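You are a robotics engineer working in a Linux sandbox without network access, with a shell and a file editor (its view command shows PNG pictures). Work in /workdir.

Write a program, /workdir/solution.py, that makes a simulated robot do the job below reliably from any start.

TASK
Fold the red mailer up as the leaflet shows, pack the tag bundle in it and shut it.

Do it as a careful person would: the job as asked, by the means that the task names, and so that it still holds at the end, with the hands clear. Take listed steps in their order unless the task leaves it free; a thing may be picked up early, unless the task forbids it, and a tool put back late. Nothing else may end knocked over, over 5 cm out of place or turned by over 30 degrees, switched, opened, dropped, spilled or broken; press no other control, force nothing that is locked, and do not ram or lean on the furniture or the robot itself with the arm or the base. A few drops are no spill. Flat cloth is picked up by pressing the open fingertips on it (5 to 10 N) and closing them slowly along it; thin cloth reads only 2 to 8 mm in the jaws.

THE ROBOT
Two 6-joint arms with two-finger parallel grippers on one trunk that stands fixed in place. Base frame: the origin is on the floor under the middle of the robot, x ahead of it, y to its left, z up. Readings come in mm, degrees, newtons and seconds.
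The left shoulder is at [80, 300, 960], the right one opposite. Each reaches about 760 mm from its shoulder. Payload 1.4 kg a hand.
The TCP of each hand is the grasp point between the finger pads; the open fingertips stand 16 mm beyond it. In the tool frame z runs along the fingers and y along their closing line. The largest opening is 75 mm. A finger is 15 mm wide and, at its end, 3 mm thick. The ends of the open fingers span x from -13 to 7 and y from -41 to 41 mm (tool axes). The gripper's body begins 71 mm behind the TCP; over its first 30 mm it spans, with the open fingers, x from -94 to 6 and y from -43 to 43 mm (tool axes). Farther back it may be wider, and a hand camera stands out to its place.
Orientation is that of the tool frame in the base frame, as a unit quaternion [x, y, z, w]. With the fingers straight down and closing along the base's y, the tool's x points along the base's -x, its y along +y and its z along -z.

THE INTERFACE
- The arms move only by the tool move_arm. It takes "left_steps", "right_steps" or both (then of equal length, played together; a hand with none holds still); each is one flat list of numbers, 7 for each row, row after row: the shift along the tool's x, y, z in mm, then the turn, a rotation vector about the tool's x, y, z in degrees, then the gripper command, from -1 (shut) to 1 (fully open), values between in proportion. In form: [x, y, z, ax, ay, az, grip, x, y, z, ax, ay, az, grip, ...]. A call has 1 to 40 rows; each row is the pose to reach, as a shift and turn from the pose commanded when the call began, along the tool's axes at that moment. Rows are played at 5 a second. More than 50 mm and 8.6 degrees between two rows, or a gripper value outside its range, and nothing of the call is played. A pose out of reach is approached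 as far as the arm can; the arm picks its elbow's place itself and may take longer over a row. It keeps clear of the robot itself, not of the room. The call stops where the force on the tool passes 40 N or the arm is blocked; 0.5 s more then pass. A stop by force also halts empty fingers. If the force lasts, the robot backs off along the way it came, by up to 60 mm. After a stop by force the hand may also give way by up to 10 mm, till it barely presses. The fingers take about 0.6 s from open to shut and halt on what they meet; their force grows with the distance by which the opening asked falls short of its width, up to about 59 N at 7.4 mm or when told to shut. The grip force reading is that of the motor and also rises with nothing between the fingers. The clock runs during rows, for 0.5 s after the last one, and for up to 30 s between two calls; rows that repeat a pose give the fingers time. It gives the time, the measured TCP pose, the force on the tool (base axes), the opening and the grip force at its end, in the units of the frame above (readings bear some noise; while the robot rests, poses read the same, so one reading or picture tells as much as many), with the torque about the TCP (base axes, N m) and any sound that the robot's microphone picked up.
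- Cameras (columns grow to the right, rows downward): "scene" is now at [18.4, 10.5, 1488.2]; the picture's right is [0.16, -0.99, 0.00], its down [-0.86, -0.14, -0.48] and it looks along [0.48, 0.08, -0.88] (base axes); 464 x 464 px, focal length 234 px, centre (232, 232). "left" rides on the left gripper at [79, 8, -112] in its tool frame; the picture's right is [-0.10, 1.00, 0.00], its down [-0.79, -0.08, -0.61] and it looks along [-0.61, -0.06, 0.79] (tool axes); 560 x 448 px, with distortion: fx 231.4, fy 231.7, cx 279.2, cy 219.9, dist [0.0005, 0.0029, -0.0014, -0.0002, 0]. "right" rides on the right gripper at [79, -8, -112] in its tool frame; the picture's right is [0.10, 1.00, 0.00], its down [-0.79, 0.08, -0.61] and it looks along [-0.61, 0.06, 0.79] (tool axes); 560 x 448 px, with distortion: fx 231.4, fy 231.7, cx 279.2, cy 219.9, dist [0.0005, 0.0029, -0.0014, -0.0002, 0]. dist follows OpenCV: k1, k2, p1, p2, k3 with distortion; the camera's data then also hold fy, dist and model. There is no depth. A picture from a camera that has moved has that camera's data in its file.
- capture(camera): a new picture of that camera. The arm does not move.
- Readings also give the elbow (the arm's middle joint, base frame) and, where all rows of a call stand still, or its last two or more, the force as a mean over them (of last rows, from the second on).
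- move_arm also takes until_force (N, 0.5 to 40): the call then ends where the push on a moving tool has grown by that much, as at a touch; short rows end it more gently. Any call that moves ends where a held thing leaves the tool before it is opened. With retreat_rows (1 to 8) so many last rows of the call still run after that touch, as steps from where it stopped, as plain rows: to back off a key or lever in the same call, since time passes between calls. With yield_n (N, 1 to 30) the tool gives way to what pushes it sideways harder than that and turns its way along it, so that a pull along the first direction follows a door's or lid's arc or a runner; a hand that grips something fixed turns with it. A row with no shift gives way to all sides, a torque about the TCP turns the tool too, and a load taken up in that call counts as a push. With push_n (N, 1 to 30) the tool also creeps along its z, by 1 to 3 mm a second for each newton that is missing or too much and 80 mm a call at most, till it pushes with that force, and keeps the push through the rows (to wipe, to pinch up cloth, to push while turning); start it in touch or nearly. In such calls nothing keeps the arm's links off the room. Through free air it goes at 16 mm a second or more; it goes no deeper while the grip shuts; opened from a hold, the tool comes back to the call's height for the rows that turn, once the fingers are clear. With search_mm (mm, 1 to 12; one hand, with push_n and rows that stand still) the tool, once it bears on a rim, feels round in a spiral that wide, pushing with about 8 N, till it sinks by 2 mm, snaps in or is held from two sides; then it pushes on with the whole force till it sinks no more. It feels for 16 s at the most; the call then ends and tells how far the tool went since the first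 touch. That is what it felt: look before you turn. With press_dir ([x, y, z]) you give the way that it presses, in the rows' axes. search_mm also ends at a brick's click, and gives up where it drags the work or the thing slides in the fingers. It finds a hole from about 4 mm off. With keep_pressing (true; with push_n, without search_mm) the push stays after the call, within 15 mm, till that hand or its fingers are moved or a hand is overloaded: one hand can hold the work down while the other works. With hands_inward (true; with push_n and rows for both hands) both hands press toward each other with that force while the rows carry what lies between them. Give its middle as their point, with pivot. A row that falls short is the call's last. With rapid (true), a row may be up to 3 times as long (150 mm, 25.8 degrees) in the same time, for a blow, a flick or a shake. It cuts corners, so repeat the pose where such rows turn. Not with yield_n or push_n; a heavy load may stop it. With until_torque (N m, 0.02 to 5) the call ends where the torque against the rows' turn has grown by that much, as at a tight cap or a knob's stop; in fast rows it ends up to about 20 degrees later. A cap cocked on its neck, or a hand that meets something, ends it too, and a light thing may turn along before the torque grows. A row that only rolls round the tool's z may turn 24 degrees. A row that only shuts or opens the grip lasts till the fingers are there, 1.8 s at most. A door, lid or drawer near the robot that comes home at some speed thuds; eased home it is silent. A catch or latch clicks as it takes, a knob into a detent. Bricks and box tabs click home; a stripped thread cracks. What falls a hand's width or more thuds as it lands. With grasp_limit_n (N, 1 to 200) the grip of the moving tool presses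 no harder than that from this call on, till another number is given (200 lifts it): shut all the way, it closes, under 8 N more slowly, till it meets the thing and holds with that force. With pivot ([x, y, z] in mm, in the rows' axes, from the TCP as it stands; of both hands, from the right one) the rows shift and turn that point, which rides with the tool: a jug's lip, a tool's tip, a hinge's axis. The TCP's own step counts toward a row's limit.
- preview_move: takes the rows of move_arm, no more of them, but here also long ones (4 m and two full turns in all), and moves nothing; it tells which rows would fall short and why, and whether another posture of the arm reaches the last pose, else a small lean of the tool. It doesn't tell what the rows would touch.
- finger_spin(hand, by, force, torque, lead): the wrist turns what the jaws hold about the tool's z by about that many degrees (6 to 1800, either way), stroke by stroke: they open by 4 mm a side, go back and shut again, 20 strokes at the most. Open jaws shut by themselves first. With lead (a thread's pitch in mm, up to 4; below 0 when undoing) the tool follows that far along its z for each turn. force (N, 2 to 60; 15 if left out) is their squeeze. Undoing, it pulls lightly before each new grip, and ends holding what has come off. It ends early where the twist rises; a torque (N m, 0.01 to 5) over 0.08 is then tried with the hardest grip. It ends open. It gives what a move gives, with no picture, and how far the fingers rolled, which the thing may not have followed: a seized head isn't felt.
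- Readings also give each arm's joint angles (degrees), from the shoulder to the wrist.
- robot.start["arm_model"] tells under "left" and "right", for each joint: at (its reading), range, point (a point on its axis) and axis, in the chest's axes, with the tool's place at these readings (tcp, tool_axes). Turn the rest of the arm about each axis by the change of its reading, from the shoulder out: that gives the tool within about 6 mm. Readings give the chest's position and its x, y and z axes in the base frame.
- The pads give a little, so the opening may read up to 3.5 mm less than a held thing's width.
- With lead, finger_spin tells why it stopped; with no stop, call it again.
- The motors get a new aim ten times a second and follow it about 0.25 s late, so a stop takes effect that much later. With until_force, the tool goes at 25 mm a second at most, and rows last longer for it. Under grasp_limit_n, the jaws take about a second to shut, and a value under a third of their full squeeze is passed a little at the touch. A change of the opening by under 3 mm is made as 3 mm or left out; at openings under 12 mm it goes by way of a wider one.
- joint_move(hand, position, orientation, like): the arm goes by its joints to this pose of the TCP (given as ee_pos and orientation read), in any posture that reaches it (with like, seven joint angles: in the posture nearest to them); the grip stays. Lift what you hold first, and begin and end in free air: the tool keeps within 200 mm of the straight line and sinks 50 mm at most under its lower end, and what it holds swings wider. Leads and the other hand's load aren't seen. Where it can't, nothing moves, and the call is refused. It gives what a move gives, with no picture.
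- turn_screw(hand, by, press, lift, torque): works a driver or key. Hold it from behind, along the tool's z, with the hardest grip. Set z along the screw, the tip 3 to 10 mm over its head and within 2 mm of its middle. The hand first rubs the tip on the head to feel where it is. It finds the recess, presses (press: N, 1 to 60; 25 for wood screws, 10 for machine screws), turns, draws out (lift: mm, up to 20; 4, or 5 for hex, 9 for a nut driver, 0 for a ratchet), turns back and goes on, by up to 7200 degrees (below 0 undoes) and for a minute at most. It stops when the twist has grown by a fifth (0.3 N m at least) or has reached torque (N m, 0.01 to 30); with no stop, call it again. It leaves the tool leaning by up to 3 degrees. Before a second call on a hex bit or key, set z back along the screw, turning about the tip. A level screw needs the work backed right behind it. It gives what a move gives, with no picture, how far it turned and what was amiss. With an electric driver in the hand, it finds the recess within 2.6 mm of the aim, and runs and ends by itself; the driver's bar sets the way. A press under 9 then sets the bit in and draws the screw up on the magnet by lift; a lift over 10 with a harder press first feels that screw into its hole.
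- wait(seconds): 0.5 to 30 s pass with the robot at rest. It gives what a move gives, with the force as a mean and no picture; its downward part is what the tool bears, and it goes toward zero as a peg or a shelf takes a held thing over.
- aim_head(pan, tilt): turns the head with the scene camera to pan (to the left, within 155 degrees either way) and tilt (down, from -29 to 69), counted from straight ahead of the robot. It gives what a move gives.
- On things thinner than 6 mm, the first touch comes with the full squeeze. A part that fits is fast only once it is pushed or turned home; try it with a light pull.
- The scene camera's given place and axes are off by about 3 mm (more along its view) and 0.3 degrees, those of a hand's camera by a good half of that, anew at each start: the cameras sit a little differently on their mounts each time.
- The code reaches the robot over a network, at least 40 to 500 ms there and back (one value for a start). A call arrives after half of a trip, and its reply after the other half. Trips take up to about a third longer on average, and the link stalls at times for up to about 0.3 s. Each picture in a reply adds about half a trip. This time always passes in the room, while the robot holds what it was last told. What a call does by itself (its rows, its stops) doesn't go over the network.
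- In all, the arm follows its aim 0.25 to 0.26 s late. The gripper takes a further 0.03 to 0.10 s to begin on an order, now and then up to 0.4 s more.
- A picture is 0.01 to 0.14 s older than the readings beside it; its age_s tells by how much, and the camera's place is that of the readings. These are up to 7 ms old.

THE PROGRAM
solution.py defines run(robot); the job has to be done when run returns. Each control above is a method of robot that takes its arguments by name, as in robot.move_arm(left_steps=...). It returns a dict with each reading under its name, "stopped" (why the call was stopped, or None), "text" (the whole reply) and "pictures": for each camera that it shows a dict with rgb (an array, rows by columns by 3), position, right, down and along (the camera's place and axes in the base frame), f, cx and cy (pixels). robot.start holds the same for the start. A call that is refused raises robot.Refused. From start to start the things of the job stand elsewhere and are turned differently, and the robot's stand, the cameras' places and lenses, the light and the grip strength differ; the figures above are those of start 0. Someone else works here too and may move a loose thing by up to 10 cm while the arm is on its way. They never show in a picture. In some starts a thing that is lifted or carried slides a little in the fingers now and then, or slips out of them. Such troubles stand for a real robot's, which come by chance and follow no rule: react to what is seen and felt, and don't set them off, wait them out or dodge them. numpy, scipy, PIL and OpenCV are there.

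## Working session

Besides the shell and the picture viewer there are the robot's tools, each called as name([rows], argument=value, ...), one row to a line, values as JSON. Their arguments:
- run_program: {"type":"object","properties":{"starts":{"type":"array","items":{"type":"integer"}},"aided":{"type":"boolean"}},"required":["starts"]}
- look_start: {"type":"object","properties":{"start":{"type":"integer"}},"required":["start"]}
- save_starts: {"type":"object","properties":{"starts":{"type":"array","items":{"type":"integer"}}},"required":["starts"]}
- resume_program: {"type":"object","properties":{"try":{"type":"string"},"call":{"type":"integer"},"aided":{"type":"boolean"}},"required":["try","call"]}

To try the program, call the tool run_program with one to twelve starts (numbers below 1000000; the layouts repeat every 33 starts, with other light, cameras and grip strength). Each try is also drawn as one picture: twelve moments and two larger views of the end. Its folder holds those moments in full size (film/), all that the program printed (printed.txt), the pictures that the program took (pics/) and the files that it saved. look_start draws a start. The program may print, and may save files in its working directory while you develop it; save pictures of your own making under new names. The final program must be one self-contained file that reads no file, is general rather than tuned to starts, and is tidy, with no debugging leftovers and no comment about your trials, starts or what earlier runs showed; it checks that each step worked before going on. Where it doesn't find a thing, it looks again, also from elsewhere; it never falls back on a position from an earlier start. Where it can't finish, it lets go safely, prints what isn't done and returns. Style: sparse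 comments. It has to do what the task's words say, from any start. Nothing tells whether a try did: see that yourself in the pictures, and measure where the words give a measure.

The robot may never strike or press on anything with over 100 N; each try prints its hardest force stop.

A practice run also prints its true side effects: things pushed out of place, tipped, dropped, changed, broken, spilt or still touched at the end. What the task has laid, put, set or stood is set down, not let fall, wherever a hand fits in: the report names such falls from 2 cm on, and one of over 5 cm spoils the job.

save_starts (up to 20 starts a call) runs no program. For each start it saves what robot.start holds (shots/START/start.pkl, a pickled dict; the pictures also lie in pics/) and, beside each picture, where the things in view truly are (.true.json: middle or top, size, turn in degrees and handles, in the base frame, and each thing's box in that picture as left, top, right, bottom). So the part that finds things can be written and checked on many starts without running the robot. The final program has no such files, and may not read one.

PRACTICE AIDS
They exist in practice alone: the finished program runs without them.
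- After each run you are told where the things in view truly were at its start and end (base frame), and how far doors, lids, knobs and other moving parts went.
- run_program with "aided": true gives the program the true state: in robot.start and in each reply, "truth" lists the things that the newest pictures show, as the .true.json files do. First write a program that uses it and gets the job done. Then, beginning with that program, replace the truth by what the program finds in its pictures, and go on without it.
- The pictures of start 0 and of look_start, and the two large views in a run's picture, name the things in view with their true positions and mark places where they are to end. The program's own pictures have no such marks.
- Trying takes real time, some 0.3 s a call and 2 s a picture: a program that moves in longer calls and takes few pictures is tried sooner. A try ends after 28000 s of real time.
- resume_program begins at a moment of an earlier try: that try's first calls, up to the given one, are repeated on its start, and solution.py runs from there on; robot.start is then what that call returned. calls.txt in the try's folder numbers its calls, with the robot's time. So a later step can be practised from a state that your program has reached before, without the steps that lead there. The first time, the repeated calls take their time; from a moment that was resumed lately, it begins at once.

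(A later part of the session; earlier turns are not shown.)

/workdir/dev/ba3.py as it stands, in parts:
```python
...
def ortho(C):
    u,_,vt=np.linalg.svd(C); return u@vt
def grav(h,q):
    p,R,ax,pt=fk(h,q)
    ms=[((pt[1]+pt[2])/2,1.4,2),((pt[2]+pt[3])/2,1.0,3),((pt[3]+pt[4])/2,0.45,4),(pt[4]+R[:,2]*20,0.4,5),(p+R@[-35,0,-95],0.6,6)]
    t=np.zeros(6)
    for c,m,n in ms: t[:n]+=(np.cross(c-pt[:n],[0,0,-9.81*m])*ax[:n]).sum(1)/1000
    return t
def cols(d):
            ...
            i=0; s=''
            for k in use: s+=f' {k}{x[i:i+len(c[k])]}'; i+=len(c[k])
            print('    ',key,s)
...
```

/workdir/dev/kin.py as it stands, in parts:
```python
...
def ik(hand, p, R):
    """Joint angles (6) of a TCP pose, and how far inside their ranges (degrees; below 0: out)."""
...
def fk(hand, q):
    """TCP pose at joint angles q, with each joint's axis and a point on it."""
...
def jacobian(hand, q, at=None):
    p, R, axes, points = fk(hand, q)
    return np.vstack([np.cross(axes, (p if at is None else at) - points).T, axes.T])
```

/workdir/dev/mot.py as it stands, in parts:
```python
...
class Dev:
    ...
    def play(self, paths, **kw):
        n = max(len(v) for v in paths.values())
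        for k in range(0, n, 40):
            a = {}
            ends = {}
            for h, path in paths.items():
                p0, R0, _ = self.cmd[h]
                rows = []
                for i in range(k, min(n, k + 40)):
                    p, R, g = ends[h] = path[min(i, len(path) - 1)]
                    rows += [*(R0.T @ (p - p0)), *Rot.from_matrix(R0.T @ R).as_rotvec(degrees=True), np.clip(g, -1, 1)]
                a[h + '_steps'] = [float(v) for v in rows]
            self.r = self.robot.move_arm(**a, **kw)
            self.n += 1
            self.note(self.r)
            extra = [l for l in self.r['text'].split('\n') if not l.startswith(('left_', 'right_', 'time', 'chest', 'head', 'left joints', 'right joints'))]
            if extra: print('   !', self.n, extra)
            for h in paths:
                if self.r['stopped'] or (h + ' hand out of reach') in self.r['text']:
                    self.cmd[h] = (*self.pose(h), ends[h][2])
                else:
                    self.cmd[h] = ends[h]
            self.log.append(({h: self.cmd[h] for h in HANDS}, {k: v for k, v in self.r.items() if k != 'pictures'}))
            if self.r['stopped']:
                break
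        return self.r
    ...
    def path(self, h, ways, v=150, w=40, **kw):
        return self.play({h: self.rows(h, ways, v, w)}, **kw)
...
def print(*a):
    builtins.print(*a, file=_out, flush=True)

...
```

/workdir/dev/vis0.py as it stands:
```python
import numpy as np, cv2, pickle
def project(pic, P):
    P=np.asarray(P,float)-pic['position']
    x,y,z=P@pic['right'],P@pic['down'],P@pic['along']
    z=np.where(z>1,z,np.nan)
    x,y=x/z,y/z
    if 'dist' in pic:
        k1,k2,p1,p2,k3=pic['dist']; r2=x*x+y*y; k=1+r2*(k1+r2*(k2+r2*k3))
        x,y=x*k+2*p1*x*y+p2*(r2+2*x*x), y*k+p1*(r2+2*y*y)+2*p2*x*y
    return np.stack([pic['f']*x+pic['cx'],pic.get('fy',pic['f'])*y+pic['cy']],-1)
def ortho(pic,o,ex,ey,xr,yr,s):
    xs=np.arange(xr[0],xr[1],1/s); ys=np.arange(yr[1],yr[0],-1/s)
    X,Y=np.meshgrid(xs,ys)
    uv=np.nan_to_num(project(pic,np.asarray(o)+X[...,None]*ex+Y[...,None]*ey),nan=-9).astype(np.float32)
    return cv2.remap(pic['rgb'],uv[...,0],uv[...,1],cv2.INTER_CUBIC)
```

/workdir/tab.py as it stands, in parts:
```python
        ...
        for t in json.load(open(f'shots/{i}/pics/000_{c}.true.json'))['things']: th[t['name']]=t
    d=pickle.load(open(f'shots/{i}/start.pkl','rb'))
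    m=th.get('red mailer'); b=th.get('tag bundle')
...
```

```bash
cd /workdir; cat > dev/ba5.py <<'E'
from ba3 import *
keys=sorted({(d['run'],d['h']) for d in out})
for key in keys:
    G=[d for d in out if (d['run'],d['h'])==key]; s=''
    for j in range(6):
        e=np.array([d['q'][j]-d['qc'][j] for d in G]); sg=np.array([d['dirn'][j] for d in G]); g=np.array([grav(d['h'],d['q'])[j] for d in G])
        tau=np.array([(lambda J:J[:3].T@d['Fm']/1000+J[3:].T@d['Tm'])(jacobian(d['h'],d['q']))[j] for d in G])
        A=np.c_[sg,g,sg*0+1] if j else np.c_[sg,sg*0,sg*0+1]; c=np.linalg.lstsq(A,e,rcond=None)[0]; c2=np.linalg.lstsq(A,tau,rcond=None)[0]
        s+=f'\n    j{j} dq {c} res {np.std(e-A@c):.2f} | tau {c2} res {np.std(tau-A@c2):.2f}'
    if key[0][-2:]!='24': print(key,s)
E
python3 dev/ba5.py
```

```text
('010_start11', 'left') 
    j0 dq [-0.04  0.    0.02] res 0.10 | tau [-0.12  0.   -0.13] res 0.89
    j1 dq [-0.17  0.02 -0.2 ] res 0.22 | tau [0.03 0.01 0.14] res 0.38
    j2 dq [-0.02  0.01 -0.06] res 0.37 | tau [-0.95  0.05 -0.03] res 0.78
    j3 dq [-0.23  0.19 -0.04] res 0.31 | tau [0.55 0.51 0.18] res 0.80
    j4 dq [-0.22  0.25 -0.11] res 0.08 | tau [-0.04  0.23 -0.02] res 0.26
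    j5 dq [-0.29 -4.   -0.02] res 0.17 | tau [-0.01 -9.16  0.04] res 0.18
('010_start11', 'right') 
    j0 dq [-0.04  0.    0.03] res 0.14 | tau [-0.25  0.    0.26] res 0.67
    j1 dq [-0.27  0.03 -0.26] res 0.18 | tau [0.03 0.01 0.14] res 0.37
    j2 dq [-0.22 -0.1   0.6 ] res 0.26 | tau [-0.66  0.59 -2.08] res 0.85
    j3 dq [-0.19  0.03 -0.16] res 0.26 | tau [0.4  0.57 0.21] res 0.79
    j4 dq [-0.32  0.23 -0.03] res 0.13 | tau [ 0.04  0.23 -0.07] res 0.21
    j5 dq [-0.28  3.06 -0.04] res 0.19 | tau [-0.04  7.1  -0.06] res 0.17
('010_start3', 'left') 
    j0 dq [0.   0.   0.04] res 0.11 | tau [-0.33  0.   -0.24] res 0.67
    j1 dq [-0.16 -0.01  0.  ] res 0.21 | tau [-0.15  0.05 -0.28] res 0.23
    j2 dq [-0.14  0.09 -0.21] res 0.20 | tau [-0.76 -0.06  0.21] res 0.61
    j3 dq [-0.25  0.17  0.11] res 0.28 | tau [0.47 0.02 0.07] res 0.53
    j4 dq [-0.34  0.32  0.13] res 0.15 | tau [-0.    0.52  0.04] res 0.26
    j5 dq [-0.44  1.97  0.14] res 0.21 | tau [-0.05  2.08  0.04] res 0.14
('010_start3', 'right') 
    j0 dq [-0.04  0.    0.01] res 0.08 | tau [-0.09  0.    0.17] res 0.83
    j1 dq [-0.1  -0.06  0.5 ] res 0.26 | tau [-0.03  0.17 -1.52] res 0.48
    j2 dq [ 0.22  0.66 -2.86] res 0.35 | tau [-0.57  0.84 -3.45] res 1.06
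    j3 dq [-0.28 -0.36  0.  ] res 0.25 | tau [0.3  0.35 0.34] res 1.02
    j4 dq [-0.29  0.14 -0.03] res 0.13 | tau [0.09 0.33 0.01] res 0.18
    j5 dq [-0.31 -0.42  0.08] res 0.20 | tau [-0.09  2.76 -0.09] res 0.21
```

```bash
cd /workdir; cat > dev/stiff.py <<'E'
import sys,glob; sys.path.insert(0,'/workdir/dev')
from kin import *
import pickle
np.set_printoptions(precision=2,suppress=True,linewidth=200)
X=[];Y=[]
for f in sorted(glob.glob('/workdir/runs/00[6-9]*/log.pkl')):
    for cmd,r in pickle.load(open(f,'rb')):
        for h in cmd:
            F=np.array(r[h+'_contact_force'])
            if np.linalg.norm(F)<9: continue
            qc=ik(h,*cmd[h][:2])[0]; q=np.delete(r[h+'_joint angles'],2)
            p,R,_,_=fk(h,q); w=r[h+'_gripper_width']
            tips=[p+R@[0,s*(w/2+1),16] for s in(1,-1)]; tip=min(tips,key=lambda t:t[2])
            J=jacobian(h,q,tip); tau=J[:3].T@F/1000
            if X and any(np.abs(x-(q-qc)).max()<0.25 for x in X): continue
            X.append(q-qc); Y.append(tau); print(h[0],F,np.array(r[h+'_torque']),np.cross(tip-p,F)/1000,q-qc,tau)
X=np.array(X);Y=np.array(Y)
for j in range(6):
    A=np.c_[np.radians(X[:,j])]; c=np.linalg.lstsq(A,Y[:,j],rcond=None)[0]
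    print(j,c,1/np.linalg.lstsq(Y[:,j:j+1],A,rcond=None)[0][0],'res',np.std(Y[:,j]-A@c).round(3))
E
python3 dev/stiff.py | tail -32
```

```text
r [  6.2 -11.8  10.8] [-0.53 -0.16  0.14] [-0.63 -0.28  0.06] [-0.98 -0.54 -0.48  0.98  2.87 -1.13] [-5.06 -5.06 -3.57 -0.54  1.06 -0.23]
r [  5.6 -10.2   5.3] [-0.41 -0.1   0.08] [-0.48 -0.23  0.05] [-0.71 -0.26 -0.55  0.71  3.59 -1.21] [-4.4  -2.97 -2.58 -0.79  1.29 -0.33]
r [ 6.8 -9.3  1.6] [-0.26 -0.04  0.02] [-0.38 -0.26  0.08] [-0.64 -0.09 -0.21  0.02  4.21 -1.39] [-4.19 -1.91 -2.51 -1.34  1.46 -0.48]
r [  5.4 -10.1  -0.5] [-0.22 -0.06  0.03] [-0.36 -0.2   0.05] [-0.72  0.31 -0.29 -0.33  5.41 -2.08] [-4.35 -0.77 -1.6  -1.12  1.8  -0.5 ]
r [  2.5 -12.7   1.6] [-0.36 -0.14  0.02] [-0.49 -0.1  -0.02] [-0.87  0.24 -0.51  0.19  6.74 -2.34] [-4.99 -0.82 -0.7  -0.2   2.09 -0.37]
l [-1.8  6.2 14.9] [0.12 0.   0.03] [-0.03  0.01 -0.01] [-0.26 -0.88 -0.37 -0.3  -3.98  0.7 ] [-1.61 -5.24 -1.68 -0.01 -1.12  0.19]
r [  4.3 -13.5  10.4] [-0.83 -0.33  0.15] [-0.7  -0.21  0.01] [-0.95 -0.16 -0.81  1.04  7.3  -2.06] [-5.51 -4.24 -2.63 -0.02  1.6  -0.25]
l [-0.8  9.5 23.7] [ 0.27 -0.04  0.07] [ 0.02  0.03 -0.01] [-0.5  -1.08 -0.93  2.55 -2.78 -0.03] [-3.16 -8.5  -3.09  0.83 -1.21  0.14]
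l [ 0.9  8.3 22.4] [ 0.25 -0.08  0.05] [ 0.  0. -0.] [-0.6  -1.08 -0.93  2.45 -3.18 -0.03] [-3.15 -8.43 -3.63  0.36 -1.15  0.18]
r [-10.5  -7.4  20.3] [-0.04 -0.05 -0.13] [-0.07  0.02 -0.03] [-0.06 -0.63 -0.12  3.04 -0.9   0.57] [ 0.29 -3.95  1.4   1.44 -0.4  -0.03]
l [ 0.8  7.6 21.4] [ 0.25 -0.04  0.01] [-0.01  0.   -0.  ] [-0.5  -0.98 -0.83  2.15 -3.58  0.17] [-2.88 -8.06 -3.48  0.33 -1.18  0.19]
l [ 1.3  6.8 20.1] [ 0.2  -0.06  0.02] [-0.01 -0.    0.  ] [-0.4  -0.88 -0.83  1.95 -3.98  0.27] [-2.72 -7.71 -3.51  0.16 -1.14  0.2 ]
l [ 1.   6.  19.6] [ 0.2  -0.02  0.02] [-0.02  0.    0.  ] [-0.4  -0.78 -0.83  1.65 -4.28  0.37] [-2.36 -7.53 -3.42  0.15 -1.24  0.22]
l [-1.4  6.2 17.4] [0.16 0.04 0.09] [-0.05 -0.   -0.  ] [-0.11 -0.78 -0.7   0.29 -3.83  0.79] [-1.72 -6.22 -2.32 -0.18 -1.34  0.26]
r [ 6.1 -8.6  7.6] [-0.41 -0.08  0.11] [-0.45 -0.26  0.07] [-0.57 -0.49 -0.1   0.38  1.53 -0.28] [-3.86 -3.95 -3.15 -0.77  0.74 -0.24]
r [  6.1 -11.4  10.5] [-0.57 -0.18  0.11] [-0.61 -0.27  0.06] [-0.82 -0.45 -0.52  1.05  2.81 -0.68] [-4.93 -4.89 -3.43 -0.5   1.02 -0.23]
r [ 7.1 -9.1  2.7] [-0.29 -0.04  0.06] [-0.39 -0.28  0.09] [-0.68 -0.1  -0.04 -0.12  3.95 -0.95] [-4.19 -2.33 -2.74 -1.31  1.35 -0.46]
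r [ 6.2 -8.9 -2.7] [-0.22 -0.03  0.02] [-0.28 -0.21  0.07] [-0.51 -0.01  0.13 -0.47  5.31 -1.48] [-4.02 -0.16 -1.58 -1.43  1.78 -0.57]
r [ 7.  -9.9  0.1] [-0.27 -0.07  0.03] [-0.37 -0.26  0.08] [-0.73 -0.1   0.11 -0.34  5.87 -1.81] [-4.48 -1.26 -2.22 -1.41  1.75 -0.55]
l [-0.1  6.1 18. ] [0.17 0.01 0.03] [-0.05 -0.02  0.01] [-0.21 -0.68 -0.7   0.09 -4.13  0.79] [-2.05 -6.73 -2.95 -0.48 -1.3   0.29]
r [  3.9 -10.6   1.2] [-0.39 -0.14  0.07] [-0.41 -0.15  0.02] [-0.79 -0.07 -0.24  0.23  6.24 -2.03] [-4.38 -0.96 -1.16 -0.56  1.76 -0.4 ]
r [  3.7 -11.    4.1] [-0.54 -0.25  0.05] [-0.48 -0.16  0.01] [-0.75 -0.08 -0.3   0.35  6.3  -1.76] [-4.51 -1.91 -1.48 -0.3   1.6  -0.32]
r [  6.7 -13.4   7.5] [-0.53 -0.21  0.08] [-0.63 -0.28  0.06] [-0.88 -0.32 -0.32  0.54  5.8  -1.51] [-5.78 -3.65 -3.01 -0.75  1.77 -0.42]
r [ 1.2 -1.4 11.8] [-0.31 -0.21  0.04] [-0.24 -0.08  0.01] [-0.54 -1.01 -0.55  1.7   0.41  0.26] [-0.69 -4.43 -2.3   0.42 -0.91  0.28]
l [-0.7  5.3 15.4] [0.07 0.02 0.03] [-0.05 -0.01  0.  ] [-0.21 -0.68 -0.7  -0.21 -4.23  0.79] [-1.62 -5.65 -2.3  -0.3  -1.17  0.24]
l [-0.8  5.2 15. ] [0.11 0.03 0.  ] [-0.04 -0.01  0.  ] [-0.11 -0.58 -0.6  -0.51 -4.33  0.79] [-1.55 -5.47 -2.18 -0.27 -1.15  0.24]
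0 [337.88] [347.91] res 0.623
1 [415.18] [450.26] res 1.408
2 [249.69] [357.33] res 1.411
3 [5.52] [159.43] res 0.566
4 [17.48] [18.52] res 0.281
5 [14.3] [18.14] res 0.121
```

```bash
cd /workdir; cat > dev/ba6.py <<'E'
from ba3 import *
W=np.array([1,1,1,4,4,4.])
keys=sorted({(d['run'],d['h']) for d in out})
K=np.array([340,430,300,18,18,16.])
def cols2(d):
    c=cols(d); c['scale']=[np.r_[-(d['cp0']-d['o']-d['F']@[0,50,0])/100,0,0,0]]
    h=d['h']; g=grav(h,d['q']); J=np.array(c['off'])
    dq=ik(h,d['p'],d['R'])[0]-d['qc']
    c['flexg']=[np.degrees(g/K)[:3]@J[:3],np.degrees(g/K)[3:]@J[3:]]; c['flexs']=[dq[:3]@J[:3],dq[3:]@J[3:]]
    return c
def run(loc,glob):
    A=[];y=[]; 
    for d in out:
        k=keys.index((d['run'],d['h'])); c=cols2(d)
        y.append(np.r_[d['o']+d['F']@d['cp']-d['cp0'],Rot.from_matrix(d['F']@d['C']@d['C0'].T).as_rotvec(degrees=True)]*W)
        L=np.array(sum([c[n] for n in loc],[])).T; G=np.array(sum([c[n] for n in glob],[])).T
        M=np.zeros((6,L.shape[1]*len(keys))); M[:,k*L.shape[1]:(k+1)*L.shape[1]]=L
        A.append(np.c_[M,G]*W[:,None])
    A=np.vstack(A);y=np.concatenate(y)
    P=dict(camt=1.5,camr=0.3,board=0.4,baset=20,length=10)
    sd=np.concatenate([[P.get(k,3)]*len(c[k]) for k in loc*len(keys)+glob])
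    x=np.linalg.lstsq(np.vstack([A,np.diag(0.4/sd)]),np.r_[y,sd*0],rcond=None)[0]
    r=(y-A@x).reshape(-1,6)/W; print(loc,glob,r[:,:3].std().round(3),r[:,3:].std().round(3)); i=0
    for key,use in [(k,loc) for k in keys]+[(('','global'),glob)]:
        s=''
        for k in use: s+=f' {k}{x[i:i+len(c[k])]}'; i+=len(c[k])
        print('    ',key[0][9:],key[1][0],s)
run(['off','camt','camr','baset','baser'],['flexg','flexs','scale'])
run(['off','camt','camr','baset','baser'],['flexg','flexs','scale','length','back'])
E
python3 dev/ba6.py
cat > dev/table.py <<'E'
import sys; sys.path.insert(0,'/workdir/dev')
from vis0 import *
ims=[]
for i in range(33):
    pic=pickle.load(open(f'shots/{i}/start.pkl','rb'))['pictures']['scene']
    im=ortho(pic,[0,0,740],np.array([0,-1.,0]),np.array([1.,0,0]),(-700,450),(150,1000),0.25)[:,:,::-1].copy()
    im=cv2.convertScaleAbs(im,alpha=1.3)
    for x in (400,600,800): cv2.line(im,(0,int((1000-x)/4)),(300,int((1000-x)/4)),(255,255,0),1)
    for y in (-300,0,300): cv2.line(im,(int((700-y)/4),0),(int((700-y)/4),300),(255,255,0),1)
    cv2.putText(im,str(i),(4,16),0,0.6,(0,255,255),2); ims.append(im)
ims+=[ims[0]*0]*3
cv2.imwrite('v/a.png',np.vstack([np.hstack(ims[i:i+6]) for i in range(0,36,6)]))
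E
python3 dev/table.py
```

```text
['off', 'camt', 'camr', 'baset', 'baser'] ['flexg', 'flexs', 'scale'] 0.439 0.088
     11 l  off[-0.18 -0.22  0.53  2.1   1.03 -1.95] camt[ 0.85  1.42 -1.5 ] camr[-0.03  0.02 -0.08] baset[ 8.55 -6.32 -2.35] baser[ 0.24 -0.6 ]
     11 r  off[ 0.4   0.09  0.1  -0.77  0.02  0.85] camt[ 2.06 -1.55  0.92] camr[-0.27 -0.14  0.13] baset[-0.76 -2.64 -0.92] baser[ 0.   -0.64]
     24 l  off[ 0.23  0.43 -0.11  3.24 -1.52 -2.16] camt[ 0.87 -0.83  0.58] camr[ 0.08 -0.24  0.09] baset[15.81  4.3  -2.96] baser[ 0.18 -0.9 ]
     24 r  off[-0.36  0.26  0.26 -1.68 -0.    0.19] camt[ 1.4  -0.51 -2.97] camr[ 0.06 -0.18  0.05] baset[-8.27  1.44  0.1 ] baser[-0.01 -0.88]
     3 l  off[ 0.08  0.79 -0.31  0.82  1.7   0.34] camt[-0.4   0.91  1.67] camr[-0.14 -0.11 -0.09] baset[ 0.96 -3.39 -1.91] baser[ 0.06 -1.25]
     3 r  off[0.69 0.26 0.37 2.97 1.93 2.33] camt[-0.95  1.41  2.15] camr[-0.12  0.02 -0.09] baset[16.36 -1.65 -0.66] baser[ 0.11 -0.77]
      g  flexg[0.21 0.19] flexs[0.08 0.1 ] scale[1.]
['off', 'camt', 'camr', 'baset', 'baser'] ['flexg', 'flexs', 'scale', 'length', 'back'] 0.38 0.074
     11 l  off[-0.19 -0.01  0.2   2.2   1.02 -1.98] camt[ 0.29  1.36 -1.43] camr[-0.03 -0.01 -0.09] baset[ 9.58 -7.21 -3.55] baser[ 0.23 -0.62]
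     11 r  off[ 0.41  0.25 -0.22 -0.66  0.01  0.86] camt[ 1.55 -1.57  0.85] camr[-0.26 -0.15  0.14] baset[ 0.42 -1.91 -2.28] baser[-0.02 -0.62]
     24 l  off[ 0.15  0.6  -0.47  3.38 -1.54 -2.17] camt[ 0.36 -0.91  0.56] camr[ 0.1  -0.25  0.1 ] baset[16.24  3.42 -4.7 ] baser[ 0.17 -0.89]
     24 r  off[-0.39  0.43 -0.09 -1.53  0.01  0.16] camt[ 0.79 -0.47 -2.81] camr[ 0.08 -0.19  0.04] baset[-7.67  2.55 -1.15] baser[-0.   -0.86]
     3 l  off[ 0.09  0.92 -0.62  0.98  1.69  0.36] camt[-1.    0.87  2.  ] camr[-0.14 -0.13 -0.08] baset[ 1.92 -3.82 -3.15] baser[ 0.08 -1.25]
     3 r  off[0.69 0.47 0.08 3.03 1.93 2.34] camt[-1.24  1.42  1.97] camr[-0.13  0.01 -0.1 ] baset[17.56 -0.45 -1.83] baser[ 0.1  -0.77]
      g  flexg[0.23 0.17] flexs[ 0.02 -0.  ] scale[0.58] length[-1.18 -0.34 -0.53 -0.7 ] back[-0.06 -0.04  0.01 -0.02 -0.04 -0.06]
```

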